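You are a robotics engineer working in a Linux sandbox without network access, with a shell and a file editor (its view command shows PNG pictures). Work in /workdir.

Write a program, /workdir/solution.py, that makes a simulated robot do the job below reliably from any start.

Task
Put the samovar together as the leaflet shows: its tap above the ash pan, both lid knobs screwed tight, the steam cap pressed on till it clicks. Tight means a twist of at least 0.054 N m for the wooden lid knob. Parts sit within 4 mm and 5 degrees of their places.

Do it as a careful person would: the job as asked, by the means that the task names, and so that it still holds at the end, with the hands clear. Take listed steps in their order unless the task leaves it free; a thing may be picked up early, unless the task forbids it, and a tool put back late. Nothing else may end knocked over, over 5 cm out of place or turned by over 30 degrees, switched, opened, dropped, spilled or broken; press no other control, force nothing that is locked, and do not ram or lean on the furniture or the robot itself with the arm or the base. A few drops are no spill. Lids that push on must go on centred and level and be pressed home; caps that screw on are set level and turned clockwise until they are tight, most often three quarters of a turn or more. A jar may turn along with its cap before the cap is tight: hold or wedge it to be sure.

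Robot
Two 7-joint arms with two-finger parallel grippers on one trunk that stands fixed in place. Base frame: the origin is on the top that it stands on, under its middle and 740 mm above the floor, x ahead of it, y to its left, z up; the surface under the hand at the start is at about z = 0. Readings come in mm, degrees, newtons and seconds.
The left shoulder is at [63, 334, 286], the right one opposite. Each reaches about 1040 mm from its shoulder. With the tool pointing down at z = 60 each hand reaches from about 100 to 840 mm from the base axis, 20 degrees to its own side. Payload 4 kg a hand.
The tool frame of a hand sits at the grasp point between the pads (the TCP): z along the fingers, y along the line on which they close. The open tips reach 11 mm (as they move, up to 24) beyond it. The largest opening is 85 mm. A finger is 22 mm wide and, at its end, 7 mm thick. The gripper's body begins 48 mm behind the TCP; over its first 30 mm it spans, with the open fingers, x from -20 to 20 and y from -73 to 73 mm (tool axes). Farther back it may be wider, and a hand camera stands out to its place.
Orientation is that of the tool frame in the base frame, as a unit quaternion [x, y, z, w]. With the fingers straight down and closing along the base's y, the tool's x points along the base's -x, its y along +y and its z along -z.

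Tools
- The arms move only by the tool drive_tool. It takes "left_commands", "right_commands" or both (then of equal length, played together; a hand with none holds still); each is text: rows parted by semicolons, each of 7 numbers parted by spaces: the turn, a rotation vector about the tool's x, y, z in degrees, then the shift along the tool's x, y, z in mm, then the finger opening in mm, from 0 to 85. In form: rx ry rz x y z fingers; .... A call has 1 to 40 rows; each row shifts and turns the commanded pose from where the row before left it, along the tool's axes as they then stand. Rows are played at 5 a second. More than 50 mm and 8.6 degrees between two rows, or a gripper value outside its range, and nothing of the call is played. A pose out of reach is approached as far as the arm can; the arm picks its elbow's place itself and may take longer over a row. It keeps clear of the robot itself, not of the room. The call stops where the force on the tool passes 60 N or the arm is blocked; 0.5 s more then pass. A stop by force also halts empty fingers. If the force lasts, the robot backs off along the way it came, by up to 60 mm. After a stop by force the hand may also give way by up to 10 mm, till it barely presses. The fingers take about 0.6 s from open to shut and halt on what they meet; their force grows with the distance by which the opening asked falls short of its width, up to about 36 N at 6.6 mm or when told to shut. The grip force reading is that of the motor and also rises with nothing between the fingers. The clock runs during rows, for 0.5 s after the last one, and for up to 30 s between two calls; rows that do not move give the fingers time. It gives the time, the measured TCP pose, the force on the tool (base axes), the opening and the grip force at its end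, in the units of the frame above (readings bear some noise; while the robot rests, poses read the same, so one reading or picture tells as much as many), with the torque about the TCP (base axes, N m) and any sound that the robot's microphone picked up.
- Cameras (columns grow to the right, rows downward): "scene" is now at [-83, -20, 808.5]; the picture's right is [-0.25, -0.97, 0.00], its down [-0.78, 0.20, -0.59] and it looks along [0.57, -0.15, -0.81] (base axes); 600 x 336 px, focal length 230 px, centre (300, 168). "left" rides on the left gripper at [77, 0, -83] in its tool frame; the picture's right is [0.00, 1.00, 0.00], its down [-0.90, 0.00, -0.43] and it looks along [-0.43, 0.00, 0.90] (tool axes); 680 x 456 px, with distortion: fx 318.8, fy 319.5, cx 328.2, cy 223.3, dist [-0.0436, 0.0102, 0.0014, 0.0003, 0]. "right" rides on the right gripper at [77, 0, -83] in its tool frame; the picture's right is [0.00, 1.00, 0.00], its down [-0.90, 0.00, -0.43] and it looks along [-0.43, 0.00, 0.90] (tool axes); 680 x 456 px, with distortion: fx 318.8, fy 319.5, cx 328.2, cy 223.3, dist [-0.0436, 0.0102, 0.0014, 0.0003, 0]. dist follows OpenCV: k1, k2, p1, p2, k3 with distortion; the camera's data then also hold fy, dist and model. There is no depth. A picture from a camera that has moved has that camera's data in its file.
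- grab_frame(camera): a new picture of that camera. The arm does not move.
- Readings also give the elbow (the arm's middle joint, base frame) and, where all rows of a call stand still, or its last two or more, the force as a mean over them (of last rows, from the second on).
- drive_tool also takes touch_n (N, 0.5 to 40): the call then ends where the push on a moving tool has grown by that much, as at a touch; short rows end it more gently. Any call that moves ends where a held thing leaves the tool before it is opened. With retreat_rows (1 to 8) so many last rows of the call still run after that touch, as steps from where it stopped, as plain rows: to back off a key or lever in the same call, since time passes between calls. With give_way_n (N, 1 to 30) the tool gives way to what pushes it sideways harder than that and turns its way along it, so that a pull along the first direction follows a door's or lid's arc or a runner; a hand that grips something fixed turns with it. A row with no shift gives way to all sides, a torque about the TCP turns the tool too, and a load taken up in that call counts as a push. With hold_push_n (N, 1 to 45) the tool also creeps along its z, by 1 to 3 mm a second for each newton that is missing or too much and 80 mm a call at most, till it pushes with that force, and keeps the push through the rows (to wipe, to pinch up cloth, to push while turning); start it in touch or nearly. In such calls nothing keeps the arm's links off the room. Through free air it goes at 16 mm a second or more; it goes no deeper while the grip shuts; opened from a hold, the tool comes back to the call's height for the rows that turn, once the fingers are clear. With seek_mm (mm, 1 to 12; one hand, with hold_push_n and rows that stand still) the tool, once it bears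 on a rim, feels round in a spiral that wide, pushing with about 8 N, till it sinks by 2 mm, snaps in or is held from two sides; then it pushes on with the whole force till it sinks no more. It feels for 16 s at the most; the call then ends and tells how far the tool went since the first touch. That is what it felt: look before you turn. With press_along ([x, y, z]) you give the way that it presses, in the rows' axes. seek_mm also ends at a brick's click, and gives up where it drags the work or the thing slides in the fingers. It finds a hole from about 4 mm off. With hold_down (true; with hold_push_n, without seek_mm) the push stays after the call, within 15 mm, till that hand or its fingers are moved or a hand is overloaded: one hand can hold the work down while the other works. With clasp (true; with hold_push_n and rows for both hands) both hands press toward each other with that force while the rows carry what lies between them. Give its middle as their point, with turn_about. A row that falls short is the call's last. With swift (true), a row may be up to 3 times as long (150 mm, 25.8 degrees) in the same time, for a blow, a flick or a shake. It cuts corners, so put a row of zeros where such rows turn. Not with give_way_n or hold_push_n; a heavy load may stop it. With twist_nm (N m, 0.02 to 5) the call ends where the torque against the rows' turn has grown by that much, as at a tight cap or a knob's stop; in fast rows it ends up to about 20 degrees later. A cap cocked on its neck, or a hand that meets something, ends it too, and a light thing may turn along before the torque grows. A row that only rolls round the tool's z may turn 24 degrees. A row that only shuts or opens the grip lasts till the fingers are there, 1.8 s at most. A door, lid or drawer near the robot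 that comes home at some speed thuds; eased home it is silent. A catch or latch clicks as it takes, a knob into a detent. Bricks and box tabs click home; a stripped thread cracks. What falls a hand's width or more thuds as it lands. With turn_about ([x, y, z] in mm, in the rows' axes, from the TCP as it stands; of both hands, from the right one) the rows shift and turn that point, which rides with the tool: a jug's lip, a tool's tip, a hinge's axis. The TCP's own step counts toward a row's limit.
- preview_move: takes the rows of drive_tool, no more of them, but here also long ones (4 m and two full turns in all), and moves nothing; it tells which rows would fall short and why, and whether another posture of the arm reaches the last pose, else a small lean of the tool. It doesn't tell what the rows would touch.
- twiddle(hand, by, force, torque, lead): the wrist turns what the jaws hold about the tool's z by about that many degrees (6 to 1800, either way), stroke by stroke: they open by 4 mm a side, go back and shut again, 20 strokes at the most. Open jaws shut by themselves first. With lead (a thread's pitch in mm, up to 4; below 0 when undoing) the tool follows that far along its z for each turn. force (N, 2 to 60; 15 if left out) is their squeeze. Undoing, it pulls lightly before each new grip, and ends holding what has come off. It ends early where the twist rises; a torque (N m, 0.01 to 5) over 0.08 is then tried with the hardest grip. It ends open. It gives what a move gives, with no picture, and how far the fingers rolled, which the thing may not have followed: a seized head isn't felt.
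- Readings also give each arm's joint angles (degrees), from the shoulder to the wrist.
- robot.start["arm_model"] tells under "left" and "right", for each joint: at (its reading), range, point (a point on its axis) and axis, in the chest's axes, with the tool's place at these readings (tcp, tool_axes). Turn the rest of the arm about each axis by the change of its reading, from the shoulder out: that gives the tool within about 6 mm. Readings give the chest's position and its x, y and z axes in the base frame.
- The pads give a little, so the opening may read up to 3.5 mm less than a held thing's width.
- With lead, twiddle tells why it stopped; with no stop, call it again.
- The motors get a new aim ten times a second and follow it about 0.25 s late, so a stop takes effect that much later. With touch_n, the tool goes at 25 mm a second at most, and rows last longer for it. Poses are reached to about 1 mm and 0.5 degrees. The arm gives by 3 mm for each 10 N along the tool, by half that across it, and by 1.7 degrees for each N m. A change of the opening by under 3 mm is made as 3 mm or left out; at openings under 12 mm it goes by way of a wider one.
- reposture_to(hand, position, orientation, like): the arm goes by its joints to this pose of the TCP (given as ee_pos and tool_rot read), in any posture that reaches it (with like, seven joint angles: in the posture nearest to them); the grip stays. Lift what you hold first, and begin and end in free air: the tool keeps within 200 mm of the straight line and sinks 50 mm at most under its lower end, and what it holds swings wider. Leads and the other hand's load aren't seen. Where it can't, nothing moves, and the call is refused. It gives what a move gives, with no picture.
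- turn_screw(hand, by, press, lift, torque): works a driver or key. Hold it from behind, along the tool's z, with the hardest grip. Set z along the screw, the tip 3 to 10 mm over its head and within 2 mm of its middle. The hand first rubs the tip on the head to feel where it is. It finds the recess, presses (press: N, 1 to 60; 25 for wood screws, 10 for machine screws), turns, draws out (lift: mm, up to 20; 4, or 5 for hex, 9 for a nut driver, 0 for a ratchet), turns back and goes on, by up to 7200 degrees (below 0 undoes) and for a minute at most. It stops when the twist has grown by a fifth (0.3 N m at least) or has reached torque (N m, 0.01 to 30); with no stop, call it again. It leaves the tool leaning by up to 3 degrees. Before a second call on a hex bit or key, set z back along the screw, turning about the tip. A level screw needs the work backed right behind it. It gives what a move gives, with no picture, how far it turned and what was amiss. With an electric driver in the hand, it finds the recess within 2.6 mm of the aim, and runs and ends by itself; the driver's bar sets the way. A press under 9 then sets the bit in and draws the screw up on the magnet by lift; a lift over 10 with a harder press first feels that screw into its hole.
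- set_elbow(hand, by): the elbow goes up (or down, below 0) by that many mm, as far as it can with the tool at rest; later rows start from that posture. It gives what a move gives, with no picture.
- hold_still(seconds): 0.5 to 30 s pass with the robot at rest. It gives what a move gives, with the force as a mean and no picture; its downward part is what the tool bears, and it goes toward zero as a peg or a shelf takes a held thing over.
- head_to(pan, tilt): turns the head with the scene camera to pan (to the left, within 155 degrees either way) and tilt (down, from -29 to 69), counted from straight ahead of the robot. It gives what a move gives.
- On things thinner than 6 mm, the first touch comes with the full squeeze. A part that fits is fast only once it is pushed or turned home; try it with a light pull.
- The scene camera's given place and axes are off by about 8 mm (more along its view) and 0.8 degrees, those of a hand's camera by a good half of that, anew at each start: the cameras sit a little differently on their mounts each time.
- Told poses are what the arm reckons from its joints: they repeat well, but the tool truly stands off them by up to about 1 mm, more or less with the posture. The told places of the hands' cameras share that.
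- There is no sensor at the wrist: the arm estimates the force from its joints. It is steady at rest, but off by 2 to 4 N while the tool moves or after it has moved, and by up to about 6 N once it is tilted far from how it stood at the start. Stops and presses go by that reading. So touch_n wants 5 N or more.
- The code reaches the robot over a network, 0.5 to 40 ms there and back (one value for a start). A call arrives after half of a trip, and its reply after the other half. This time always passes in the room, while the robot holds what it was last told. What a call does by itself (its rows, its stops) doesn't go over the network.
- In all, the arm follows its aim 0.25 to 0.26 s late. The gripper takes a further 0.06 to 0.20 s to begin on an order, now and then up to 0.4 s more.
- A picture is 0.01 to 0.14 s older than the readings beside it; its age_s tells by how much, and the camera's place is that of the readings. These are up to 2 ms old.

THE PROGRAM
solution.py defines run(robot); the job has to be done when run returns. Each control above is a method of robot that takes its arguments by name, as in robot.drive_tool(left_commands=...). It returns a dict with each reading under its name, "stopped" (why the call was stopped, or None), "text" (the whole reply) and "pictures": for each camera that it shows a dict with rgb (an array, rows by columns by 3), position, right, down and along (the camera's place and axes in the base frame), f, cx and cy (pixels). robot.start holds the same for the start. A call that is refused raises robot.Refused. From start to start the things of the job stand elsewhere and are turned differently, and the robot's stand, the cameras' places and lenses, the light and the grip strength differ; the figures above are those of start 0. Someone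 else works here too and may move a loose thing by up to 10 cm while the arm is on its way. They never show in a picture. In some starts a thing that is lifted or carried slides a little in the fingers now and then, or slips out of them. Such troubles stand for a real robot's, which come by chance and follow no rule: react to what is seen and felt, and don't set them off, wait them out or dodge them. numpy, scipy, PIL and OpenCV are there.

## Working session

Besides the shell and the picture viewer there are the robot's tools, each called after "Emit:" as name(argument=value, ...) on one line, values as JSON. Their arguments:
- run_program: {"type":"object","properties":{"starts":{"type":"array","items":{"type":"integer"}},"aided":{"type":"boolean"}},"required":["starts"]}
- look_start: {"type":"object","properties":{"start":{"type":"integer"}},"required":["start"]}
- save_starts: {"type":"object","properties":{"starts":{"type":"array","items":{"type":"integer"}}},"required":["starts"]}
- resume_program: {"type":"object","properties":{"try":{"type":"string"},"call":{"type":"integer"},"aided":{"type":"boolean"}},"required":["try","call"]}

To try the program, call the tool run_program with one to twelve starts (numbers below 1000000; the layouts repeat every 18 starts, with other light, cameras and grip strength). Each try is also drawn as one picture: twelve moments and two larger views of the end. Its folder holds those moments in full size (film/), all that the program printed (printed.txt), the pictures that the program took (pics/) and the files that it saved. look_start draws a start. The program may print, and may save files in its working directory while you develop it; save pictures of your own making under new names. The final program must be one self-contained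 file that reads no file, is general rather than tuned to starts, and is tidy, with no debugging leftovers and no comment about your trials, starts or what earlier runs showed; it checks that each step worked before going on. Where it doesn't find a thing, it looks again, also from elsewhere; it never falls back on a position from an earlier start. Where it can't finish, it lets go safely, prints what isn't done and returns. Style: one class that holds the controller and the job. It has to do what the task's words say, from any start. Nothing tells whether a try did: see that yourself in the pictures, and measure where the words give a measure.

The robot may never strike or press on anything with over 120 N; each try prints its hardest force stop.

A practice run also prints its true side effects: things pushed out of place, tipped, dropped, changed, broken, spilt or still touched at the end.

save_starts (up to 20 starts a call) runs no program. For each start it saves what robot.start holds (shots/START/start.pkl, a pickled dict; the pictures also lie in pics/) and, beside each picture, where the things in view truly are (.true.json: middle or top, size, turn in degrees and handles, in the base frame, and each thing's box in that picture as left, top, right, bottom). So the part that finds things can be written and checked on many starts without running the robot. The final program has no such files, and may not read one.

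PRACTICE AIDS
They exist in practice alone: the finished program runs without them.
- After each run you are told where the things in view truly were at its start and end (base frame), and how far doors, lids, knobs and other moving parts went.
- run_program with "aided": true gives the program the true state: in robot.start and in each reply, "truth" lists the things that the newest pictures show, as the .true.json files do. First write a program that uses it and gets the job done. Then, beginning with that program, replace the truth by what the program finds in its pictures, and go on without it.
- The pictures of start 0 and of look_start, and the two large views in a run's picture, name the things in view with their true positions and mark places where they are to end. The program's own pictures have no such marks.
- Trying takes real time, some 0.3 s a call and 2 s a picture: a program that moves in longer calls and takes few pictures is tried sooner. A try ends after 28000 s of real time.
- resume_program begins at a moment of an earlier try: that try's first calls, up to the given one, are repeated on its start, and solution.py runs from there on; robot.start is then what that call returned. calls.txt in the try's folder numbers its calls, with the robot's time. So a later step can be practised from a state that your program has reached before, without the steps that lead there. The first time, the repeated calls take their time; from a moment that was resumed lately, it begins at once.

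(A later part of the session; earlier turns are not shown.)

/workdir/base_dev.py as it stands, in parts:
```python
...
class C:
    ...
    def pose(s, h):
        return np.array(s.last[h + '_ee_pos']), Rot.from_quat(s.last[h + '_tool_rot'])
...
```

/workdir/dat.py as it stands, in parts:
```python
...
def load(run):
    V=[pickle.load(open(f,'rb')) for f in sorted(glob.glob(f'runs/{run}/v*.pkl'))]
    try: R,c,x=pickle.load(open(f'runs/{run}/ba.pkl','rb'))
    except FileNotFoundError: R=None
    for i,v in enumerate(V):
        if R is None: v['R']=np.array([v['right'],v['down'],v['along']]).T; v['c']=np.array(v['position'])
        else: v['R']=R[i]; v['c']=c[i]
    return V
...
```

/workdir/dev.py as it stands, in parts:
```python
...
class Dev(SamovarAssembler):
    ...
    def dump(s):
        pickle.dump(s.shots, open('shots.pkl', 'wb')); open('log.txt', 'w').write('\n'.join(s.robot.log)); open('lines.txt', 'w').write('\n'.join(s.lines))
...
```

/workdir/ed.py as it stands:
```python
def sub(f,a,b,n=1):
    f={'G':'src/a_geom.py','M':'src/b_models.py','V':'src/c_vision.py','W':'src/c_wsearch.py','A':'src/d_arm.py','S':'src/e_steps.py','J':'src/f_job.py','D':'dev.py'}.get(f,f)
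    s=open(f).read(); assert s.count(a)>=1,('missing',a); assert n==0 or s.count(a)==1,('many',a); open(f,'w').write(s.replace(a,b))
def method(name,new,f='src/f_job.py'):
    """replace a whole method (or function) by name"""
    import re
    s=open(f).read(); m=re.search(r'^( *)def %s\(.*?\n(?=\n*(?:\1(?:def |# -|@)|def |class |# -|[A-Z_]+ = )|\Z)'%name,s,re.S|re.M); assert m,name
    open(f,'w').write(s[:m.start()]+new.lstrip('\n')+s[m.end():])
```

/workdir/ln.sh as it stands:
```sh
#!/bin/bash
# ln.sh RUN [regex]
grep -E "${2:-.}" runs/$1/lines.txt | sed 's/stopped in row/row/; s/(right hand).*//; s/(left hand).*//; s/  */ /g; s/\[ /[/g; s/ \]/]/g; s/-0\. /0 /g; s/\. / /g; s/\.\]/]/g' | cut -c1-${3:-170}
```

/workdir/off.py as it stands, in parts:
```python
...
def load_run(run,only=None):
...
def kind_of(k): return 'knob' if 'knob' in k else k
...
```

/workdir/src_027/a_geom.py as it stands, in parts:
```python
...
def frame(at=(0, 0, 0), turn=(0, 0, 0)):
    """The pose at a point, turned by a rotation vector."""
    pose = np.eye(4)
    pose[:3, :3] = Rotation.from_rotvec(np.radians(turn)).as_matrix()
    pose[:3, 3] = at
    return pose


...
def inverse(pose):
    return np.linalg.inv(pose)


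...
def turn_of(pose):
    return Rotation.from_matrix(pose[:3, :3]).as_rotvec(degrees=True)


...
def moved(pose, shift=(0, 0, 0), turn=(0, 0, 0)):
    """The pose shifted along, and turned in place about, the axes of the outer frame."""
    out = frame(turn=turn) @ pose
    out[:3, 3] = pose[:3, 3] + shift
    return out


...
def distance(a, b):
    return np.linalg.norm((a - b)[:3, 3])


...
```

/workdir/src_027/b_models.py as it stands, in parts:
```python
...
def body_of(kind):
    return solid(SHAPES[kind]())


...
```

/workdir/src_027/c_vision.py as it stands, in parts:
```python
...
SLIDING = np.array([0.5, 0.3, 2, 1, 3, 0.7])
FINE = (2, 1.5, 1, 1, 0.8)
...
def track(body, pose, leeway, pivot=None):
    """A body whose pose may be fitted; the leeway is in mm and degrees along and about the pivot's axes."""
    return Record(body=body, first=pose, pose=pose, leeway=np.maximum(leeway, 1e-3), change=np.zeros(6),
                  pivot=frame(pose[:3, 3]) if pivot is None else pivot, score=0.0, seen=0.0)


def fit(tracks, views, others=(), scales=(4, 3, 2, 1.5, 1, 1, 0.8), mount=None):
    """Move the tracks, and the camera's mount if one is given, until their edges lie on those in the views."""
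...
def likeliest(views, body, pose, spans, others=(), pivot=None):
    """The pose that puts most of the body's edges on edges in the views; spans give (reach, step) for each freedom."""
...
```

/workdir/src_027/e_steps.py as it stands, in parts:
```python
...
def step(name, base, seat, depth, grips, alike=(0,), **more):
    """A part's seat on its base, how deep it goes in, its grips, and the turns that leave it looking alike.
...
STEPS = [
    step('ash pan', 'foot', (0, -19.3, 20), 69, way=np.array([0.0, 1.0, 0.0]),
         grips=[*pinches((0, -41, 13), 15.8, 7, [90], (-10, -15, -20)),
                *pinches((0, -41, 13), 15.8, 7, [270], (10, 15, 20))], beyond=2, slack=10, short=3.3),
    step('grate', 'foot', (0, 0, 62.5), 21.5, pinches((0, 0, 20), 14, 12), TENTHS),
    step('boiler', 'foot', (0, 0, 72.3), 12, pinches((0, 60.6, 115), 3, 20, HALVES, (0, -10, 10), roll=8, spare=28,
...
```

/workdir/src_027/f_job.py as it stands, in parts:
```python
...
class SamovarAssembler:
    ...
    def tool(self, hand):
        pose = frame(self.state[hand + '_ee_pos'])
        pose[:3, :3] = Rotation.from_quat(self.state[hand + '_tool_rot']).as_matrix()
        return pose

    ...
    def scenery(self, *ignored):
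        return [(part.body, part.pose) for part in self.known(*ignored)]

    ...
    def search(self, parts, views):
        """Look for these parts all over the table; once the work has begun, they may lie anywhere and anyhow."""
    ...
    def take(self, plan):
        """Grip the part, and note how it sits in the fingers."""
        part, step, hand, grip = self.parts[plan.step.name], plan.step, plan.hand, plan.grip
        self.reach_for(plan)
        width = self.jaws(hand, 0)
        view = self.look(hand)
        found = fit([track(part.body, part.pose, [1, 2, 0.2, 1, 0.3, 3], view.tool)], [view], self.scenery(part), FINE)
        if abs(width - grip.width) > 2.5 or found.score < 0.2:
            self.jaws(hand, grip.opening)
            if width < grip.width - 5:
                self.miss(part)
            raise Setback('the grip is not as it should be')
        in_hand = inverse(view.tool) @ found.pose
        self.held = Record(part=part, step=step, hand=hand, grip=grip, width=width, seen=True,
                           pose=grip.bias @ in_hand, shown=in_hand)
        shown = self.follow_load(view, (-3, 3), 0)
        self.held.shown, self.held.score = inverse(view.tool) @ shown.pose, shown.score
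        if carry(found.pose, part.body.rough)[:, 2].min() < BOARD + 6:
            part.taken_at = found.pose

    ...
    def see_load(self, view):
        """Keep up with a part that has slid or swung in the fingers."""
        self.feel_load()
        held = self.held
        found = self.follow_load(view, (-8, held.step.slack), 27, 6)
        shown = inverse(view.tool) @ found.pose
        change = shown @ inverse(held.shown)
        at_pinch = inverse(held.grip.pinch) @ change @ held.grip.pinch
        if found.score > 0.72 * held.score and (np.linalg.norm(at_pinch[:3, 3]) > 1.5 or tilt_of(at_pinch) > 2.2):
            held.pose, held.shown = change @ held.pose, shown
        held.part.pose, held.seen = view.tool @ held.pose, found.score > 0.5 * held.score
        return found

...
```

```bash
cd /workdir && for s in 109 124 133 155; do echo == $s; cat runs/027_start$s/printed.txt | tail -5;  grep -E "ROLE|FORCED|SETBACK|DEADEND|^[0-9]+ end|EVENT.*(thud|left)|REFUSED|FALSE" runs/027_start$s/lines.txt | cut -c1-170; tail -1 runs/027_start$s/lines.txt | cut -c1-150; ls -l --time-style=full-iso runs/027_start$s/lines.txt | cut -c30-70; done; grep -h "MB" runs/024_*/lines.txt | sed 's/.*cpu/cpu/' | tr '\n' ';'; for s in 128 130 131 141 149 154 157 159; do ls -l --time-style=full-iso runs/027_start$s/lines.txt runs/027_start$s/state0[0-6]* | cut -c40-60,70-; done; dmesg 2>/dev/null | tail -5
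```

```text
== 109
Setback with the grate: it stands a little differently than was thought.
Setback with the grate: it stands a little differently than was thought.
Setback with the grate: it slipped out of the fingers (forced).
Setback with the grate: it slipped out of the fingers.
Setback with the boiler: it slipped out of the fingers (forced).
44 ROLE 1 ['grate', 'lid', 'boiler', 'strainer']
74 SETBACK grate it stands a little differently than was thought
79 SETBACK grate it stands a little differently than was thought
85 SETBACK grate it stands a little differently than was thought
98 FORCED SLIP grate [ 606.8 -361.6   32.9]
100 SETBACK grate it slipped out of the fingers (forced)
128 SETBACK grate it slipped out of the fingers
185 FORCED SLIP boiler [ 552.  -367.4   38.5]
187 SETBACK boiler it slipped out of the fingers (forced)
187 SETBACK boiler it slipped out of the fingers (forced)
 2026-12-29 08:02:51.828416042 +0000 runs
== 124
role 1 ['grate', 'boiler', 'steam cap', 'crown']
Setback with the grate: it slipped out of the fingers (forced).
Setback with the boiler: it slipped out of the fingers (forced).
44 ROLE 1 ['grate', 'boiler', 'steam cap', 'crown']
83 FORCED SLIP grate [ 521.3 -273.1   90.8]
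85 SETBACK grate it slipped out of the fingers (forced)
144 EVENT drive_tool ['heard: thud'] None []
144 FORCED SLIP boiler [ 460.8 -321.9   69.4]
146 SETBACK boiler it slipped out of the fingers (forced)
146 SETBACK boiler it slipped out of the fingers (forced)
 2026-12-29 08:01:39.676432945 +0000 runs
== 133
role 1 ['grate', 'boiler', 'lid', 'teapot']
Setback with the grate: it slipped out of the fingers.
Setback with the boiler: it slipped out of the fingers (forced).
44 ROLE 1 ['grate', 'boiler', 'lid', 'teapot']
81 EVENT reposture_to [] stopped (right hand): the held thing left the tool; the commanded pose []
82 SETBACK grate it slipped out of the fingers
134 FORCED SLIP boiler [ 555.8 -339.2   36.5]
136 SETBACK boiler it slipped out of the fingers (forced)
136 SETBACK boiler it slipped out of the fingers (forced)
 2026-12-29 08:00:13.726698799 +0000 runs
== 155
role 1 ['ash pan', 'flue pipe', 'boiler', 'teapot lid']
Setback with the boiler: it slipped out of the fingers (forced).
45 ROLE 1 ['ash pan', 'flue pipe', 'boiler', 'teapot lid']
125 FORCED SLIP boiler [ 406.4 -320.8   32.9]
127 SETBACK boiler it slipped out of the fingers (forced)
127 SETBACK boiler it slipped out of the fingers (forced)
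 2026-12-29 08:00:00.771766233 +0000 runs
cpu 78 MB 349;cpu 64 MB 336;cpu 115 MB 415;cpu 91 MB 364;cpu 89 MB 343;cpu 90 MB 320;cpu 82 MB 347;cpu 74 MB 346;cpu 81 MB 346;cpu 53 MB 283;cpu 65 MB 349;cpu 192 MB 379;29 08:26:42.872391783ns/027_start128/lines.txt
29 07:58:22.769871266ns/027_start128/state044.pkl
29 08:22:14.313251445ns/027_start130/lines.txt
29 07:58:27.600691021ns/027_start130/state045.pkl
29 08:35:26.760953997ns/027_start131/lines.txt
29 08:00:51.350430119ns/027_start131/state065.pkl
29 08:41:09.992510366ns/027_start141/lines.txt
29 07:58:18.532907286ns/027_start141/state044.pkl
29 08:27:17.760386117ns/027_start149/lines.txt
29 07:59:46.521300510ns/027_start149/state064.pkl
29 08:19:05.200454431ns/027_start154/lines.txt
29 07:58:29.674882825ns/027_start154/state044.pkl
29 08:32:44.644811913ns/027_start157/lines.txt
29 07:58:24.612691874ns/027_start157/state045.pkl
29 08:30:36.336855010ns/027_start159/lines.txt
29 07:57:40.012672294ns/027_start159/state044.pkl
```

```bash
cd /workdir && ./ln.sh 027_start157 . 190 | awk '$1>=128 && $1<=260' | grep -v "^[0-9]* review" | head -50; ls runs/027_start155/pics | tail -4; cat v1.py v2.py; cat off.py
```

```text
134 inspect boiler 0.54/1174 [0.1 -0.5 -0] y0.5 t0.2 err [-0.1 0.4 -0.7] -0.4 t0
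134 PLAN tap plug t219 right gc 0.0 turn 0 spin 0 cost 8.9
137 reach_for tap plug 0.61/84 [0.1 -0.3 -0] y-3.5 t0.0 err [0.4 0.1 -0] 0.3 t0
141 grip w27.5 F 32.1 0.49 [1.7 0.4 0.5] err [1.5 -0.2 -0] 0.1 t1
146 load tap plug 0.56/0.49/87 w27.5 [0 0 -0.4] [0 -0.6 -0] err [0.9 0.1 0.3] -0.2 t1 lag [-0.1 -0.5 0]
148 load tap plug 0.49/0.49/86 w27.5 [0 -0.1 -0.6] [0.4 0.3 -0] err [1.5 0.2 0.1] -0.2 t1 lag [0.2 -0.4 0.2]
148 bring boiler 0.47/683 [0.2 0.3 0] y0.1 t0.0 err [0.2 0.7 0.3] -0.3 t0
150 lag [-0.7 0 0.2]
151 load tap plug 0.44/0.49/85 w27.5 [0 0 -0.1] [0.1 -0.4 -0] err [1.6 0.2 0.1] -0.2 t1 lag [-0.7 0 0.2]
154 load tap plug 0.56/0.49/48 w27.5 [-2.1 0.2 4.9] [-0.1 -8.7 0.1] ADOPT cerr [-2.4 -0.9 -4.5] t1/8 lag [0 0 0]
154 SETBACK tap plug nothing bears it
159 load tap plug 0.60/0.49/88 w27.5 [-3.6 -0.1 0.7] [0.4 11 0] ADOPT cerr [-2.7 -0.8 -6] t9/11 lag [0.1 -0.2 0]
165 down tap plug tilt 0 cerr [27.7 16.8 15] t111/0
165 PLAN tap plug t262 right gc 2.5 turn 0 spin 0 cost 15.5
168 reach_for tap plug 0.27/88 [-8.1 0 0] y-0.7 t0.0 cerr [19.6 16.7 15] t111/0
168 SETBACK tap plug it is not where it was
178 search 4 t280 missing [] [('tap plug', [500.0, -563.0, 20.0])]
186 examine tap plug was 100 now 100 0.52/184 tilt 103 floor 8.9 cerr [0.5 0.5 -2.5] t111/103
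186 PLAN tap plug t302 right gc 3.950349496398793 turn 0 spin 0 cost 18.4
191 reach_for tap plug 0.36/96 [-1.8 1 -0] y2.5 t103.1 cerr [-0.4 0.6 -2.5] t111/103
195 grip w16.7 F 32.1 0.22 [1.3 -1.4 0.2] cerr [0.6 3 -2.6] t110/103
200 load tap plug 0.34/0.22/57 w16.7 [0.1 0 -0.8] [0.1 -0.4 -0] cerr [1.6 -1.9 -2.5] t107/100 lag [-0.3 -0.3 0.2]
206 down tap plug tilt 100 cerr [0.3 -3.3 -11.2] t101/100
214 examine tap plug was 100 now 100 0.32/198 tilt 100 floor 8.0 cerr [-0.5 -4.9 -11.2] t101/100
214 PLAN tap plug t353 right gc 6.056564220231046 turn 0 spin 60 cost 21.0
219 reach_for tap plug 0.25/96 [1.8 -9.5 0] y0.5 t100.0 cerr [1 -14.4 -11.2] t101/100
219 SETBACK tap plug it is not where it was
230 search 4 t386 missing [] [('tap plug', [495.0, -783.0, 6.0])]
238 examine tap plug was 78 now 78 0.24/200 tilt 83 floor -1.1 lost cerr [7.5 -220.6 -15.6] t101/83
238 search 4 t406 missing [] [('tap plug', [495.0, -783.0, 6.0])]
246 examine tap plug was 78 now 78 0.21/189 tilt 78 floor 0.0 lost cerr [8.5 -223.2 -15.6] t101/78
246 search 4 t429 missing ['tap plug'] []
255 search 8 t447 missing ['tap plug'] []
159_right.json
159_right.png
161_right.json
161_right.png
"""v1.py RUN part n n n ... : zoomed overlays of the logged poses"""
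from off import *
import sys
run,name=sys.argv[1:3]; ns=[int(a) for a in sys.argv[3:]]; V=load_run(run,ns); ims=[]
for n in ns:
    v=V[n]; s=v.s; P=dict(s['poses'])
    if s['held']: P[s['held']]=s['tool']@s['inhand']
    names=[k for k in P if P[k] is not None and (k==name or np.linalg.norm((P[k]-P[name])[:2,3])<100)]
    items=[(body_of(kind_of(k)),P[k]) for k in names]
    a=overlay(v,items,names.index(name),340,30); b=overlay(v,[items[names.index(name)]],0,340,30)
    px=project(v,carry(P[name],body_of(kind_of(name)).rows[:,:3])); 
    import copy
    ims.append(a)
    idx,w=shown_edges(v,*items[names.index(name)],[x for k,x in zip(names,items) if k!=name]); Q=project(v,carry(P[name],body_of(kind_of(name)).rows[idx,:3]))
    if len(Q):
        lo=Q.min(0)-30; hi=Q.max(0)+30; k=340/(hi-lo).max()
        ims.append(cv2.warpAffine(v.rgb[...,::-1].copy(),np.array([[-k,0,hi[0]*k],[0,-k,hi[1]*k]]),tuple(((hi-lo)*k).astype(int).tolist()),flags=cv2.INTER_CUBIC))
show(ims)
"""v2.py RUN n n n ... : the plain pictures, upright"""
from off import *
import sys
V=load_run(sys.argv[1],[int(a) for a in sys.argv[2:]]); ims=[]
for n,v in V.items():
    im=cv2.resize(v.rgb[::-1,::-1,::-1].copy(),None,fx=.68,fy=.68,interpolation=cv2.INTER_AREA); cv2.putText(im,str(n),(2,12),0,.45,(0,0,255)); ims.append(im)
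show(ims)
"""offline helpers: from off import *"""
import glob,json,pickle,time,re
for f in sorted(glob.glob('src/*.py')): exec(open(f).read())
STATE=''; exec(open('dev.py').read().split('class Spy')[0])
import dat
np.set_printoptions(precision=2,suppress=True,linewidth=200)
def mount_of(c): return frame(c[:3],c[3:])
def load_run(run,only=None):
    shots=pickle.load(open(f'runs/{run}/shots.pkl','rb'))
    files=sorted([f for f in glob.glob(f'runs/{run}/pics/*.png') if not f.split('/')[-1].startswith('000_') and 'scene' not in f],key=lambda f:int(f.split('/')[-1].split('_')[0]))[-len(shots):]
    V={}
    for s,f in zip(shots,files):
        if only is not None and s['n'] not in only: continue
        p=json.load(open(f[:-4]+'.json')); p['position']=carry(s['tool'],CAMERA); p['rgb']=cv2.imread(f)[...,::-1]
        v=make_view(p,mount_of(s['mount'])); v.hand=s['hand']; v.tool=s['tool']; v.screens=[(hand_body(round(s['w'])),s['tool'])]; v.s=s; v.n=s['n']; V[s['n']]=v
    return V
def truths(*lists):
    out={}
    for l in lists:
        for t in l or []:
            k=TRUE.get(t['name'])
            if k=='knob': k='knob%d'%min([i for i in range(9) if 'knob%d'%i not in out or np.linalg.norm(out['knob%d'%i][:2,3]-t['centre'][:2])<5])
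            if k: out[k]=true_pose(t)
    return out
def kind_of(k): return 'knob' if 'knob' in k else k
def overlay(v,items,focus=None,W=None,margin=12):
    """items: (body,pose) list; focus: index of the item to zoom on"""
    P=[]
    for i,(b,T) in enumerate(items):
        idx,w=shown_edges(v,b,T,[x for j,x in enumerate(items) if j!=i]); P.append((project(v,carry(T,b.rows[idx,:3])),w))
    lo,hi,k=np.zeros(2),v.size-1.,1
    if focus is not None and len(P[focus][0]): lo=P[focus][0].min(0)-margin; hi=P[focus][0].max(0)+margin
    if W: k=W/(hi-lo).max()
    im=cv2.warpAffine(v.rgb[...,::-1].copy(),np.array([[-k,0,hi[0]*k],[0,-k,hi[1]*k]]),tuple(((hi-lo)*k).astype(int).tolist()),flags=cv2.INTER_CUBIC)
    for px,w in P:
        for p,ww in zip((hi-px)*k,w): cv2.circle(im,tuple(np.round(p*8).astype(int).tolist()),7,(255,0,255) if ww==1 else (255,255,0),-1,cv2.LINE_AA,3)
    cv2.putText(im,str(getattr(v,'n','')),(2,12),0,.45,(0,0,255)); return im
def show(ims,name='a',W=1400): cv2.imwrite(f'pics/{name}.png',dat.tile(ims,W))
STARTS=(0,2,5,6,8,10,11,16,21,23,35,41)
def survey_of(st):
    V=[];ts=[]
    for f in sorted(glob.glob(f'runs/008_start{st}/v*.pkl')):
        p=pickle.load(open(f,'rb')); ts+=p['truth']
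        if 'p' in p:
            T=frame(p['p'],Rotation.from_quat(p['q']).as_rotvec(degrees=True)); p['position']=carry(T,CAMERA)
        v=make_view(p); v.hand=p['hand']; v.n=len(V)
        if 'p' in p: v.tool=T; v.screens=[(hand_body(85),T)]
        V.append(v)
    return V,truths(ts)
```

```bash
cd /workdir && cat > ad.py <<'EOF'
import sys,re,glob,numpy as np
n=0
for f in sorted(glob.glob('runs/%s*/lines.txt'%sys.argv[1])):
    for l in open(f):
        if '  load ' not in l: continue
        n+=1; m=re.search(r'err \[(.*?)\](.*?) t(\d+)',l)
        e=np.array(m[1].split(),float) if m else np.zeros(3)
        if 'ADOPT' in l or np.abs(e).max()>float(sys.argv[2]) and 'cerr' not in l: print(f.split('/')[1][-3:],re.sub(r' +',' ',l.split('lag')[0]).replace('[ ','[').replace('-0. ','0 '))
print(n)
EOF
python ad.py 027 2.8; python v1.py 027_start157 "tap plug" 151 154 159 165
```

```text
109 59 load ash pan 0.76/0.70/70 w15.7 [0. 0.1 0.2] [0 2.7 -0.2] ADOPT err [-0.1 -0.5 2.6] -0.2 t3 
124 122 load grate 0.68/0.42/245 w13.5 [2.3 0.2 -2.2] [-0.5 -5.7 -0.7] ADOPT err [-1.6 0.7 2.5] t5 
128 493 load crown 0.70/0.69/337 w75.9 [-1.4 0. 1.2] [0.3 0.7 0 ] ADOPT err [-0.1 -0.4 1.5] t1 
128 549 load strainer 0.67/0.64/108 w54.1 [1.2 0.1 -0.9] [0.1 -1.6 0. ] ADOPT err [0.6 -0.2 1.3] t0 
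130 372 load tap plug 0.51/0.35/81 w16.7 [1.8 -0.1 -1.1] [-0.1 4.2 0.1] ADOPT err [-1.9 -0.6 1.6] 5.9 t3 
133 60 load ash pan 0.73/0.67/68 w15.6 [0.2 0.1 -0.3] [-0.4 2.7 0.1] ADOPT err [0.8 -0.7 2.3] 0.9 t3 
133 112 load grate 0.56/0.66/241 w14.1 [-0.3 -0.1 1.5] [0. 0.6 -0.7] ADOPT err [-0.1 -0.5 0.6] t0 
141 67 load ash pan 0.58/0.72/50 w15.9 [0.1 0. 0.7] [-0.2 0.7 -0.1] err [0.5 -0.4 2.9] -0.1 t2 stop 
141 133 load boiler 0.59/0.60/526 w4.1 [0 -0.1 2.3] [0.1 0 0.2] ADOPT err [0.9 -0.2 1.4] 0.5 t0 
141 356 load left knob 0.87/0.69/22 w19.2 [-0.1 -0.1 -1.7] [0.1 0.3 0. ] ADOPT err [-0.3 0 0.1] t1 
141 358 load left knob 0.56/0.69/23 w19.2 [0.1 0.1 -0.3] [-0.1 2.3 0. ] ADOPT err [-0.1 -0.1 0.3] t1 
155 70 load ash pan 0.79/0.70/62 w16.0 [0.1 0.1 -0.2] [-0.5 2.7 0.2] ADOPT err [1.1 -0.5 1.3] 0.2 t2 
155 88 load ash pan 0.59/0.70/51 w15.6 [1.6 0. 1. ] [0.2 3.2 0 ] ADOPT err [0.2 -1.1 0.8] 1.2 t2 
157 154 load tap plug 0.56/0.49/48 w27.5 [-2.1 0.2 4.9] [-0.1 -8.7 0.1] ADOPT cerr [-2.4 -0.9 -4.5] t1/8 
157 159 load tap plug 0.60/0.49/88 w27.5 [-3.6 -0.1 0.7] [0.4 11. 0. ] ADOPT cerr [-2.7 -0.8 -6. ] t9/11 
157 518 load right knob 0.89/0.47/22 w20.5 [-0.1 0 0.6] [0.1 -2.5 0. ] ADOPT err [-0.8 1.2 -0.9] t0 
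159 152 load tap plug 0.68/0.60/82 w27.5 [2.8 0.1 -4.2] [-0.2 -2.8 0. ] ADOPT err [1.6 0.5 4.1] -0.3 t1 
159 155 load tap plug 0.56/0.60/81 w27.5 [0. 0 0.3] [0. -0.4 0. ] err [2.7 0.8 4.3] -0.5 t3 
159 158 load tap plug 0.62/0.60/64 w27.5 [0. 0. 0.9] [0.1 0.6 0.1] err [2.8 0 4.6] -0.5 t3 stop 
394
```

View /workdir/pics/a.png

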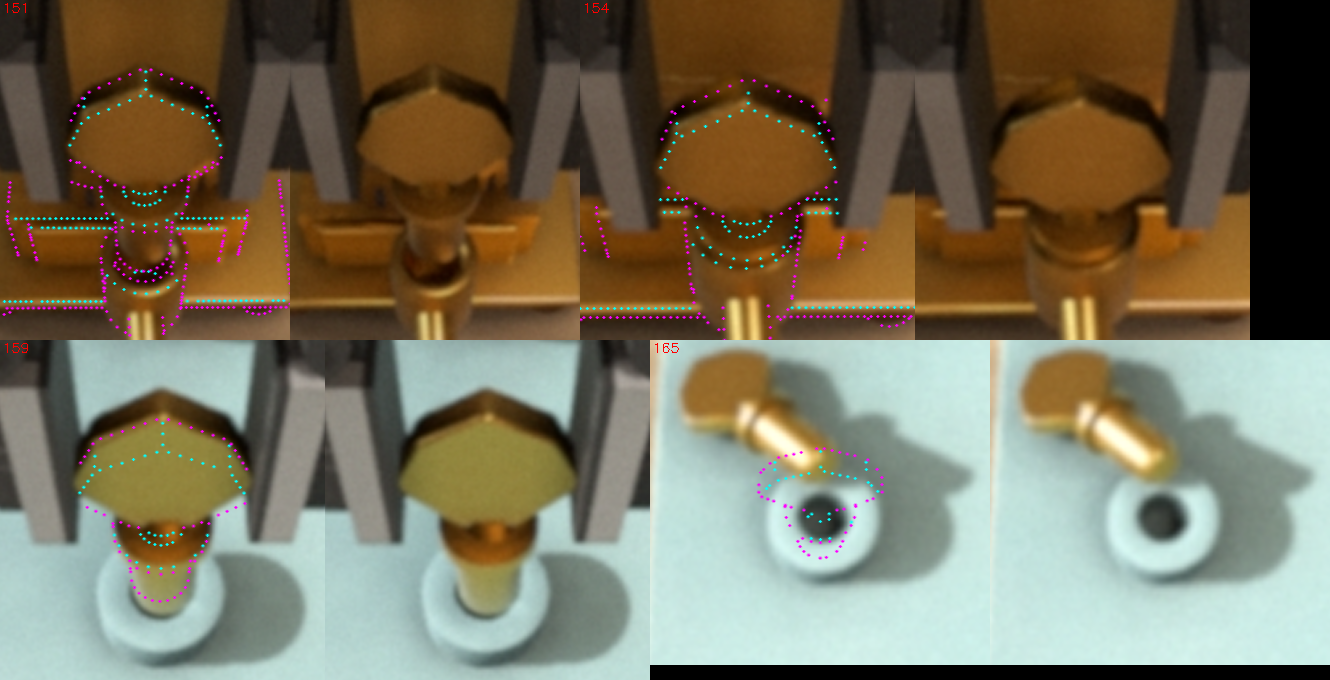

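```bash
cd /workdir && python ad.py 024 2.8 | grep -v "ash pan.*cerr" | head -30; ./ln.sh 024_start153 "steam cap" 170 | head -12; python ad.py 025 2.8 | head -20;  python ad.py 018 2.8 | head -20
```

```text
151 319 load right knob 0.79/0.62/20 w20.0 [-0.2 -0.1 0.9] [0.1 -7.6 0. ] ADOPT cerr [-0.5 0.5 -1. ] t2/8 stop 
153 61 load ash pan 0.70/0.73/64 w16.0 [0 0. -0.5] [-0.1 2.9 0. ] ADOPT err [0.6 -0.7 1.9] -0.7 t3 
154 249 load left knob 0.59/0.69/29 w19.6 [0.1 0. 0.3] [0 2.2 0 ] ADOPT err [-0.7 -0.6 0.1] t0 stop 
154 548 load teapot 0.59/0.56/352 w8.0 [0.3 0. -0.6] [0.2 -3.3 0.3] ADOPT err [-0.5 2.5 4.4] 0.2 t3 
155 139 load boiler 0.52/0.51/425 w4.0 [-0.1 0 1.6] [0.4 -1.5 0. ] ADOPT err [1.4 1.9 -0.5] 2.0 t0 
155 317 load left knob 0.73/0.71/23 w19.2 [0.2 0. -0.2] [0 2.3 0. ] ADOPT err [-0.7 -0.5 -0.4] t1 
155 601 load teapot lid 0.45/0.77/75 w13.6 [0.1 0. 8.5] [-0.1 15.7 0 ] err [-4.3 0 0.1] t2 
155 603 load teapot lid 0.46/0.77/76 w13.6 [0 0 8.5] [0.1 13.1 0. ] err [-3.6 -0.7 0.5] t2 
155 605 load teapot lid 0.47/0.77/75 w13.6 [0. 0 8.7] [0. 14.6 0. ] err [-4.5 -0.5 0 ] t2 
156 274 load left knob 0.57/0.73/22 w19.6 [0.1 0. -0.7] [0 2.2 0. ] ADOPT err [-0.2 -0.6 1.1] t0 
157 108 load ash pan 0.61/0.43/50 w16.1 [0 -0.1 0.9] [0 -3.1 0.4] ADOPT err [-0.9 0.4 1.8] -1.0 t3 
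157 287 load left knob 0.88/0.40/24 w20.5 [-0.2 0 0.6] [0. -2.5 0. ] ADOPT err [0.8 -0.9 -0.9] t0 
157 346 load right knob 0.78/0.53/24 w20.5 [-0.2 0 0.3] [0.1 -2.7 0. ] ADOPT err [0.6 -0.1 -0.6] t0 
157 348 load right knob 0.58/0.53/28 w20.5 [0.3 -0.1 -1.7] [0. 6. 0.] ADOPT cerr [-0.2 1.1 1.8] t3/6 
616
196 PLAN steam cap t316 right gc 0.0 turn 240 spin 90 cost 16.1
199 take steam cap 0.79/32 [-0.6 -0.3 0] y0.0 t0.0 err [0.1 -0.1 0] t0
208 load steam cap 0.81/0.65/18 w15.5 [0 -0.1 -0.3] [0.1 0.1 -0] err [0.8 -0.8 -0.4] t0 lag [-0.1 -0.1 0.2]
210 load steam cap 0.86/0.65/18 w15.5 [0 0 -0.2] [0.1 -0.3 0] err [0.2 -0.8 0.6] t0 lag [0.1 -0.1 0.2]
213 load steam cap 0.71/0.65/15 w15.5 [0.1 0 0.1] [0 0.5 -0] err [0.1 -1.1 -0.5] t0 lag [0.3 -0.1 0.3]
216 load steam cap 0.00/0.65/0 w14.8 [0 0 0] [0 0 -0] err [0.4 -0.4 -0.9] t0 lag [0 0 0]
216 in steam cap pecks 1 [0.9 -0.3 -1.9] F [-2.4, -0.9, 13.1]
227 confirm steam cap 0.42/21 [-0.1 0 0] y-0.0 t0.3 err [-0.6 -0.1 -0.2] t0
243 inspect steam cap 0.42/98 [-0.4 -0.1 -1.5] y-0.1 t1.5 err [-0.4 0.1 1.3] t0
243 SETBACK steam cap it is not on its seat
251 inspect steam cap 0.40/38 [0.1 0.2 -0] y-0.0 t0.7 err [-1.4 -1.1 -4.7] t0
261 search 4 t412 missing ['steam cap'] []
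136 151 load left knob 0.63/0.72/25 w19.2 [0.1 0 0.1] [0. 2.4 0 ] ADOPT err [-0.9 -0.4 -0.1] t0 
137 245 load right knob 0.73/0.54/23 w19.2 [0.1 0.1 -0.9] [-0.1 3.3 0. ] ADOPT err [0.7 0.7 -0.2] t0 
142
133 103 load boiler 0.54/0.61/486 w4.0 [-0.1 0 3.6] [0.1 -1. 0.1] ADOPT err [-0.5 0.4 0.9] 0.4 t0 
135 425 load teapot lid 0.51/0.72/82 w13.7 [0.3 -0.1 3.5] [0. 5.8 0 ] err [-2.9 -1.4 0.5] t3 
135 430 load teapot lid 0.42/0.72/58 w13.7 [0 -0.1 3.7] [0.3 5.4 0. ] err [-3.1 -0.9 0.4] t3 stop 
136 57 load ash pan 0.70/0.65/68 w16.0 [0.1 0 -1.3] [-0.1 9.6 0. ] ADOPT cerr [-0.4 -0.1 0 ] t9/10 
136 59 load ash pan 0.58/0.65/71 w16.0 [0.4 0 -0.8] [0 13. 0.1] ADOPT cerr [0.7 -0.2 0.1] t13/13 
137 72 load ash pan 0.42/0.53/49 w15.6 [-0.1 -0.1 0. ] [0. 0.6 0.2] err [0.5 -1.6 4. ] 1.3 t3 stop 
137 74 load ash pan 0.48/0.53/49 w15.6 [0 -0.1 0.2] [-0.1 0.9 0.4] err [-0.3 -1.4 4. ] 1.3 t3 
137 242 load left knob 0.58/0.59/24 w19.2 [0.4 0 -1.4] [0. 8.1 0 ] ADOPT cerr [-0.8 -2. 1.4] t0/8 
137 245 load left knob 0.58/0.59/21 w19.2 [-0.3 0.1 0.5] [-0.1 -9.3 0. ] ADOPT cerr [0 -0.6 0.1] t8/9 
139 258 load left knob 0.55/0.63/26 w20.0 [0.1 0 -0.1] [0. 2.3 0 ] ADOPT err [-0.3 0 0.5] t2 
141 135 load tap plug 0.51/0.61/65 w27.5 [-0.1 0.1 -1.7] [0.3 0.6 -0.1] ADOPT err [1.6 -0.3 1.2] -0.6 t4 stop 
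149 113 load ash pan 0.24/0.53/50 w16.4 [0. 0. 0.1] [0 0.1 0. ] err [6.1 11.2 3.1] -18.1 t2 
149 115 load ash pan 0.04/0.53/48 w16.8 [0 0. -0.5] [0. -0.3 0 ] err [11.4 22.7 -0.1] -38.6 t1 
149 180 load ash pan 0.34/0.38/52 w16.0 [-0.2 0. 3.7] [0.1 -9.7 -0.2] ADOPT cerr [1.4 -1.1 2.8] t0/9 stop 
149 185 load ash pan 0.34/0.38/49 w16.0 [-0.2 0.1 0.9] [0.1 -8.5 -0.3] ADOPT cerr [1.6 -1.2 3.4] t2/8 stop 
149 190 load ash pan 0.35/0.38/48 w16.0 [0.1 0.1 -3. ] [0.1 1.7 -0.3] ADOPT err [0.7 -0.5 1.6] -0.1 t2 stop 
566
```

```bash
cd /workdir && cat > t30.py <<'EOF'
"""load tracking: scores of the candidates, with and without made-up slides"""
from off import *
import sys
rng=np.random.default_rng(0); out=[]
for run in sys.argv[2:]:
    shots=pickle.load(open(f'runs/{run}/shots.pkl','rb'))
    ns=[s['n'] for a,s in zip(shots,shots[1:]) if s['held']]+[a['n'] for a,s in zip(shots,shots[1:]) if s['held'] and not a['held']]
    V=load_run(run,set(ns)); ref=None
    for a,s in zip(shots,shots[1:]):
        if not s['held']: continue
        name=s['held']; step=[x for x in STEPS if x.name==name][0]; body=body_of(step.kind)
        others=[(body_of(kind_of(k)),P) for k,P in s['poses'].items() if P is not None and k!=name]
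        def cands(v,shown,pinch,slides,swing,aside):
            before,pv=v.tool@shown,v.tool@pinch
            starts=[before,likeliest([v],body,moved(before,pv[:3,2]*np.mean(slides)),dict(z=(np.ptp(slides)/2,1),pitch=(swing,1.5)),others,pv),
                    likeliest([v],body,before,dict(x=(aside,1),pitch=(min(swing,3),1.5)),others,pv)]
            return [fit([track(body,p,SLIDING,pv)],[v],others,FINE) for p in starts]
        if not a['held']:
            g=min(step.grips,key=lambda g:np.abs((g.pose-inverse(s['inhand']))/[.1,.1,.1,3]).sum())
            if distance(g.pose,inverse(s['inhand']))>5: ref=None; continue
            v=V[a['n']]; c=cands(v,inverse(g.bias)@s['inhand'],g.pinch,(-3,3),0,0)
            f=c[1] if (c[1].score-c[0].score-.03)*min(c[0].seen,c[1].seen)>2 else c[0]
            ref=(inverse(v.tool)@f.pose,g.pinch,f.score)
        if ref is None or s['w']<2: continue
        v=V[s['n']]
        for kind in ('none','x','z','pitch'):
            d={'none':frame(),'x':frame((rng.choice([-4,4]),0,0)),'z':frame((0,0,rng.choice([-4,6]))),'pitch':frame(turn=(0,rng.choice([-10,10]),0))}[kind]
            c=cands(v,ref[1]@inverse(d)@inverse(ref[1])@ref[0],ref[1],(-8,step.slack),27,6)
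            errs=[inverse(v.tool@ref[1])@f.pose@inverse(ref[0])@ref[1] for f in c]
            out.append(dict(run=run,n=s['n'],name=name,kind=kind,ref=ref[2],score=[f.score for f in c],seen=[f.seen for f in c],err=[np.r_[e[:3,3],turn_of(e)] for e in errs]))
pickle.dump(out,open(sys.argv[1],'wb'))
EOF
time (python t30.py /tmp/l1.pkl 027_start128 027_start130 027_start131 027_start141 & python t30.py /tmp/l2.pkl 027_start149 027_start154 027_start157 027_start159; wait)
cat > t31.py <<'EOF'
import pickle,numpy as np
np.set_printoptions(precision=2,suppress=True,linewidth=200)
R=pickle.load(open('/tmp/l1.pkl','rb'))+pickle.load(open('/tmp/l2.pkl','rb'))
def bad(e): return np.linalg.norm(e[:3])>2.5 or abs(e[4])>6
def pick(r,m,drop,ratio):
    s,n=r['score'],r['seen']; k=1+int(np.argmax(s[1:]))
    return k if (s[k]-s[0]-m)*min(n[0],n[k])>2 and s[0]<drop*r['ref'] and s[k]>ratio*r['ref'] else 0
for m in (.03,.06,.1):
  for drop in (9,1,.9,.8):
    print(m,drop,{k:'%d/%d'%(sum(bad(r['err'][pick(r,m,drop,.72)]) for r in R if r['kind']==k),sum(r['kind']==k for r in R)) for k in ('none','x','z','pitch')})
for r in R:
    k=pick(r,.03,9,.72)
    if r['kind']=='none' and bad(r['err'][k]): print(r['run'][-3:],r['n'],r['name'],k,'%.2f'%r['ref'],np.array(r['score']),np.round(r['seen']),r['err'][k])
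EOF
python t31.py
```

```text
0.03 9 {'none': '3/346', 'x': '44/346', 'z': '48/346', 'pitch': '71/346'}
0.03 1 {'none': '3/346', 'x': '44/346', 'z': '51/346', 'pitch': '76/346'}
0.03 0.9 {'none': '2/346', 'x': '45/346', 'z': '60/346', 'pitch': '85/346'}
0.03 0.8 {'none': '1/346', 'x': '46/346', 'z': '73/346', 'pitch': '96/346'}
0.06 9 {'none': '2/346', 'x': '44/346', 'z': '52/346', 'pitch': '77/346'}
0.06 1 {'none': '2/346', 'x': '44/346', 'z': '55/346', 'pitch': '81/346'}
0.06 0.9 {'none': '2/346', 'x': '45/346', 'z': '62/346', 'pitch': '89/346'}
0.06 0.8 {'none': '1/346', 'x': '46/346', 'z': '74/346', 'pitch': '97/346'}
0.1 9 {'none': '1/346', 'x': '46/346', 'z': '57/346', 'pitch': '86/346'}
0.1 1 {'none': '1/346', 'x': '46/346', 'z': '58/346', 'pitch': '89/346'}
0.1 0.9 {'none': '1/346', 'x': '47/346', 'z': '64/346', 'pitch': '94/346'}
0.1 0.8 {'none': '0/346', 'x': '48/346', 'z': '76/346', 'pitch': '101/346'}
141 135 boiler 1 0.60 [0.49 0.6  0.49] [513. 528. 513.] [-0.05 -0.07  2.57  0.21 -0.07  0.14]
141 358 left knob 1 0.69 [0.46 0.64 0.35] [23. 24. 20.] [ 0.21 -0.02 -2.72 -0.02  3.96 -0.  ]
157 154 tap plug 1 0.49 [0.46 0.56 0.47] [57. 48. 57.] [-0.78  0.19  3.08 -0.05 -9.98  0.1 ]
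real	0m53.247s
user	1m38.441s
sys	0m2.083s
```

```bash
cd /workdir && cat > /tmp/e8.py <<'EOF'
from ed import *
method('follow_load','''
    def follow_load(self, view, *searches):
        """Fit the load to a view where it was, and where it may have slid or swung to if it no longer fits there."""
        held, others = self.held, self.scenery()
        body, before, pinch = held.part.body, view.tool @ held.shown, view.tool @ held.grip.pinch
        stayed = fit([track(body, before, SLIDING, pinch)], [view], others, FINE)
        if stayed.score > 0.9 * held.score:
            return stayed
        starts = [likeliest([view], body, moved(before, pinch[:3, 2] * out), spans, others, pinch)
                  for out, spans in searches]
        slid = max((fit([track(body, start, SLIDING, pinch)], [view], others, FINE) for start in starts),
                   key=lambda found: found.score)
        return slid if (slid.score - stayed.score - 0.04) * min(slid.seen, stayed.seen) > 2 else stayed
''')
sub('J',"""        found = self.follow_load(view, (-8, held.step.slack), 27, 6)
""","""        along = held.step.slack / 2 - 4, dict(z=(held.step.slack / 2 + 4, 1), pitch=(27, 1.5))
        found = self.follow_load(view, along, (0, dict(x=(6, 1), pitch=(3, 1.5))))
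""")
sub('J',"shown = self.follow_load(view, (-3, 3), 0)","shown = self.follow_load(view, (0, dict(z=(3, 1))))")
sub('J',"width=width, seen=True,\n","width=width, seen=True, score=np.inf,\n")
EOF
PYTHONPATH=. python /tmp/e8.py; ./ln.sh 027_start130 . 150 | awk '$1>=85 && $1<=290' | cut -c1-150 | head -40; ./ln.sh 027_start154 . 150 | awk '$1>=83 && $1<=225' | grep -v "search.*missing \['" | head -30;  ./ln.sh 027_start141 . 150 | awk '$1>=544' | head -20
```

```text
85 FORCED SLIP grate [497.3 -250.1 105.6]
87 SETBACK grate it slipped out of the fingers (forced)
96 inspect grate 0.16/578 [1.6 2.1 -0.6] y32.0 t2.7 cerr [-33.9 171.5 64.3] t144/3
96 inspect grate 0.16/585 [0 2.3 -0.1] y-40.9 t6.9 cerr [-34.6 170.3 65.6] t144/7
96 inspect grate 0.15/561 [1.2 1.7 -0.4] y20.9 t5.0 cerr [-31.8 173.3 65.4] t144/5
96 inspect grate 0.13/472 [1.8 -1.9 0.7] y-15.1 t4.1 cerr [-36.5 184.7 46.5] t144/4
96 inspect grate 0.16/597 [-0.2 0.3 -0.1] y-28.0 t6.0 cerr [-30.4 170.2 65.7] t144/6
96 inspect grate 0.13/589 [0.5 1.3 0.2] y-3.2 t5.2 cerr [-38.6 172.1 66] t144/5
96 inspect grate 0.12/576 [0 -0.3 -0.4] y1.5 t6.2 cerr [-40.3 170 65.3] t144/6
96 inspect grate 0.15/563 [1 -2.1 -0.1] y-31.4 t4.9 cerr [-39.1 185.5 60.7] t144/5
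96 inspect grate 0.18/582 [1.9 1.6 -0.2] y-30.0 t4.7 cerr [-23.2 163.1 60.6] t144/5
96 inspect grate 0.17/576 [0 -0.8 0.2] y12.7 t10.7 cerr [-33.8 168.8 63.3] t144/11
96 inspect grate 0.16/586 [0.2 0 -0.5] y27.0 t9.1 cerr [-32 173.8 65.1] t144/9
96 inspect grate 0.16/589 [-0.5 1.5 -0.4] y35.8 t10.4 cerr [-30 172.2 65.2] t144/10
96 inspect grate 0.15/615 [-1.9 1.6 -0.5] y37.3 t9.8 cerr [-30.6 170.8 65.1] t144/10
96 inspect grate 0.15/596 [1.2 1.9 0.4] y-28.3 t10.9 cerr [-24.2 171.1 63.5] t144/11
96 inspect grate 0.17/608 [0.1 1.8 0.2] y-15.0 t9.2 cerr [-27.5 170.7 65.8] t144/9
96 inspect grate 0.10/563 [-1.3 0.3 -1.1] y37.7 t9.6 cerr [-27.1 163.3 62] t144/10
96 inspect grate 0.15/572 [1.3 1.1 0] y-1.9 t9.1 cerr [-37 171.9 65.7] t144/9
106 search 4 t182 missing ['grate'] []
115 search 8 t196 missing ['grate'] []
124 search 12 t212 missing ['grate'] []
133 search 16 t230 missing ['grate'] []
142 search 16 t250 missing ['grate'] []
151 search 16 t269 missing ['grate'] []
163 search 16 t296 missing [] [('grate', [529.0, -385.0, 25.0])]
174 examine grate was 144 now 144 0.39/214 tilt 143 floor 2.0 cerr [0.8 1.8 -5.1] t144/143
174 PLAN grate t324 right gc 12.263454745632846 turn 0 spin 0 cost 26.5
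179 reach_for grate 0.33/131 [-5.8 -6.3 0] y-0.2 t142.9 cerr [-4.9 -4.5 -5.1] t144/143
179 SETBACK grate it is not where it was
189 search 4 t350 missing ['grate'] []
198 search 8 t366 missing ['grate'] []
207 search 12 t382 missing ['grate'] []
216 search 16 t400 missing ['grate'] []
225 search 16 t420 missing ['grate'] []
234 search 16 t440 missing ['grate'] []
246 search 16 t465 missing ['grate'] []
255 search 16 t482 missing ['grate'] []
267 search 16 t508 missing ['grate'] []
280 search 16 t534 missing ['grate'] []
83 FORCED SLIP grate [483.8 -212.1 105.6]
85 SETBACK grate it slipped out of the fingers (forced)
93 inspect grate 0.22/557 [1.3 0 0.4] y33.6 t1.2 cerr [3.9 -10.2 -3.8] t46/1
93 inspect grate 0.22/550 [1.8 0.1 -0.5] y-35.0 t4.6 cerr [4.5 -9.4 -7.7] t46/5
93 inspect grate 0.22/551 [1.3 -1.6 -0.3] y-31.3 t6.1 cerr [5.6 -11.2 -5] t46/6
93 inspect grate 0.22/562 [0.2 0.4 -0.6] y33.0 t3.9 cerr [4.3 -7.7 -5.3] t46/4
93 inspect grate 0.16/531 [0.9 -0.4 0.4] y-28.4 t6.0 cerr [0.6 1.4 0.7] t46/6
93 inspect grate 0.18/622 [0.4 -0.2 0.4] y-36.2 t6.0 cerr [-0.6 -12.5 3.2] t46/6
93 inspect grate 0.22/565 [-0.1 1.4 0] y-3.3 t6.4 cerr [2.4 -8.4 -4.7] t46/6
93 inspect grate 0.20/585 [0.2 -0.2 0.1] y9.0 t5.6 cerr [-7.7 -11.1 0.4] t46/6
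93 inspect grate 0.23/561 [-1.6 0.3 0.8] y-9.8 t5.3 cerr [0.8 -11.5 -4] t46/5
93 inspect grate 0.22/550 [-0.3 -0.1 -0.6] y-0.4 t8.9 cerr [3.2 -10.8 -7.9] t46/9
93 inspect grate 0.14/567 [1.6 -1.3 0.6] y-1.0 t9.5 cerr [-1.1 3.4 -1.7] t46/9
93 inspect grate 0.20/547 [1.4 -1.5 -0.2] y-37.8 t11.5 cerr [6.8 -9.2 -10.1] t46/11
93 inspect grate 0.18/524 [2 -1.8 0.2] y9.9 t12.4 cerr [-1.1 2.2 -2.2] t46/12
93 inspect grate 0.19/634 [0.8 0.2 -0.1] y-0.8 t10.9 cerr [-0.7 -10.9 2.5] t46/11
93 inspect grate 0.23/559 [-1.7 1.1 -0.3] y-6.6 t11.3 cerr [2.5 -2.9 -0.2] t46/11
93 inspect grate 0.18/585 [0.3 0 -0.5] y34.9 t9.1 cerr [1.6 -6.9 -0.3] t46/9
93 inspect grate 0.23/556 [-1.2 -1.9 -0.7] y36.2 t8.7 cerr [1.6 -12.4 -5.5] t46/9
203 DEADEND the grate cannot be found
203 PLAN boiler t379 right gc 0.0 turn 0 spin 1 cost 13.0
208 reach_for boiler 0.62/658 [0 0.1 -0.1] y-0.1 t0.0 err [0.6 -0.1 -0.1] 0.1 t0
212 grip w3.8 F 38.9 0.62 [0.3 0.7 0.7] err [0.4 -0.3 0] -0.1 t0
219 load boiler 0.63/0.62/413 w3.8 [0.2 0 -0.2] [0 -0.1 -0.1] err [0.5 -0.1 1.1] -0.6 t0 lag [-0.1 0.4 -0.5]
221 load boiler 0.58/0.62/410 w3.8 [0.1 0 -0.2] [0 0 -0.1] err [-0.1 0.3 0.6] -0.6 t0 lag [-0.3 0.1 -0]
221 bring foot 0.61/631 [-0.1 -1.3 0.1] y0.5 t0.0 err [-0.3 -1.4 0.1] 0.1 t0
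222 SETBACK boiler the load met something
544 EVENT drive_tool ['heard: thud'] None []
544 FORCED SLIP teapot [400 -170.4 242.7]
546 SETBACK teapot it slipped out of the fingers (forced)
555 search 4 t1121 missing ['teapot'] []
564 search 8 t1140 missing ['teapot'] []
573 search 12 t1166 missing ['teapot'] []
582 search 16 t1198 missing ['teapot'] []
591 search 16 t1233 missing ['teapot'] []
600 search 16 t1268 missing ['teapot'] []
613 search 16 t1311 missing ['teapot'] []
622 search 16 t1342 missing ['teapot'] []
634 search 16 t1379 missing ['teapot'] []
647 search 16 t1417 missing ['teapot'] []
656 search 16 t1446 missing ['teapot'] []
656 DEADEND the teapot cannot be found
658 end t1468 wall {'drive_tool': 672, 'reposture_to': 294, 'grab_frame': 139, 'twiddle': 917} cpu 264 MB 812
```

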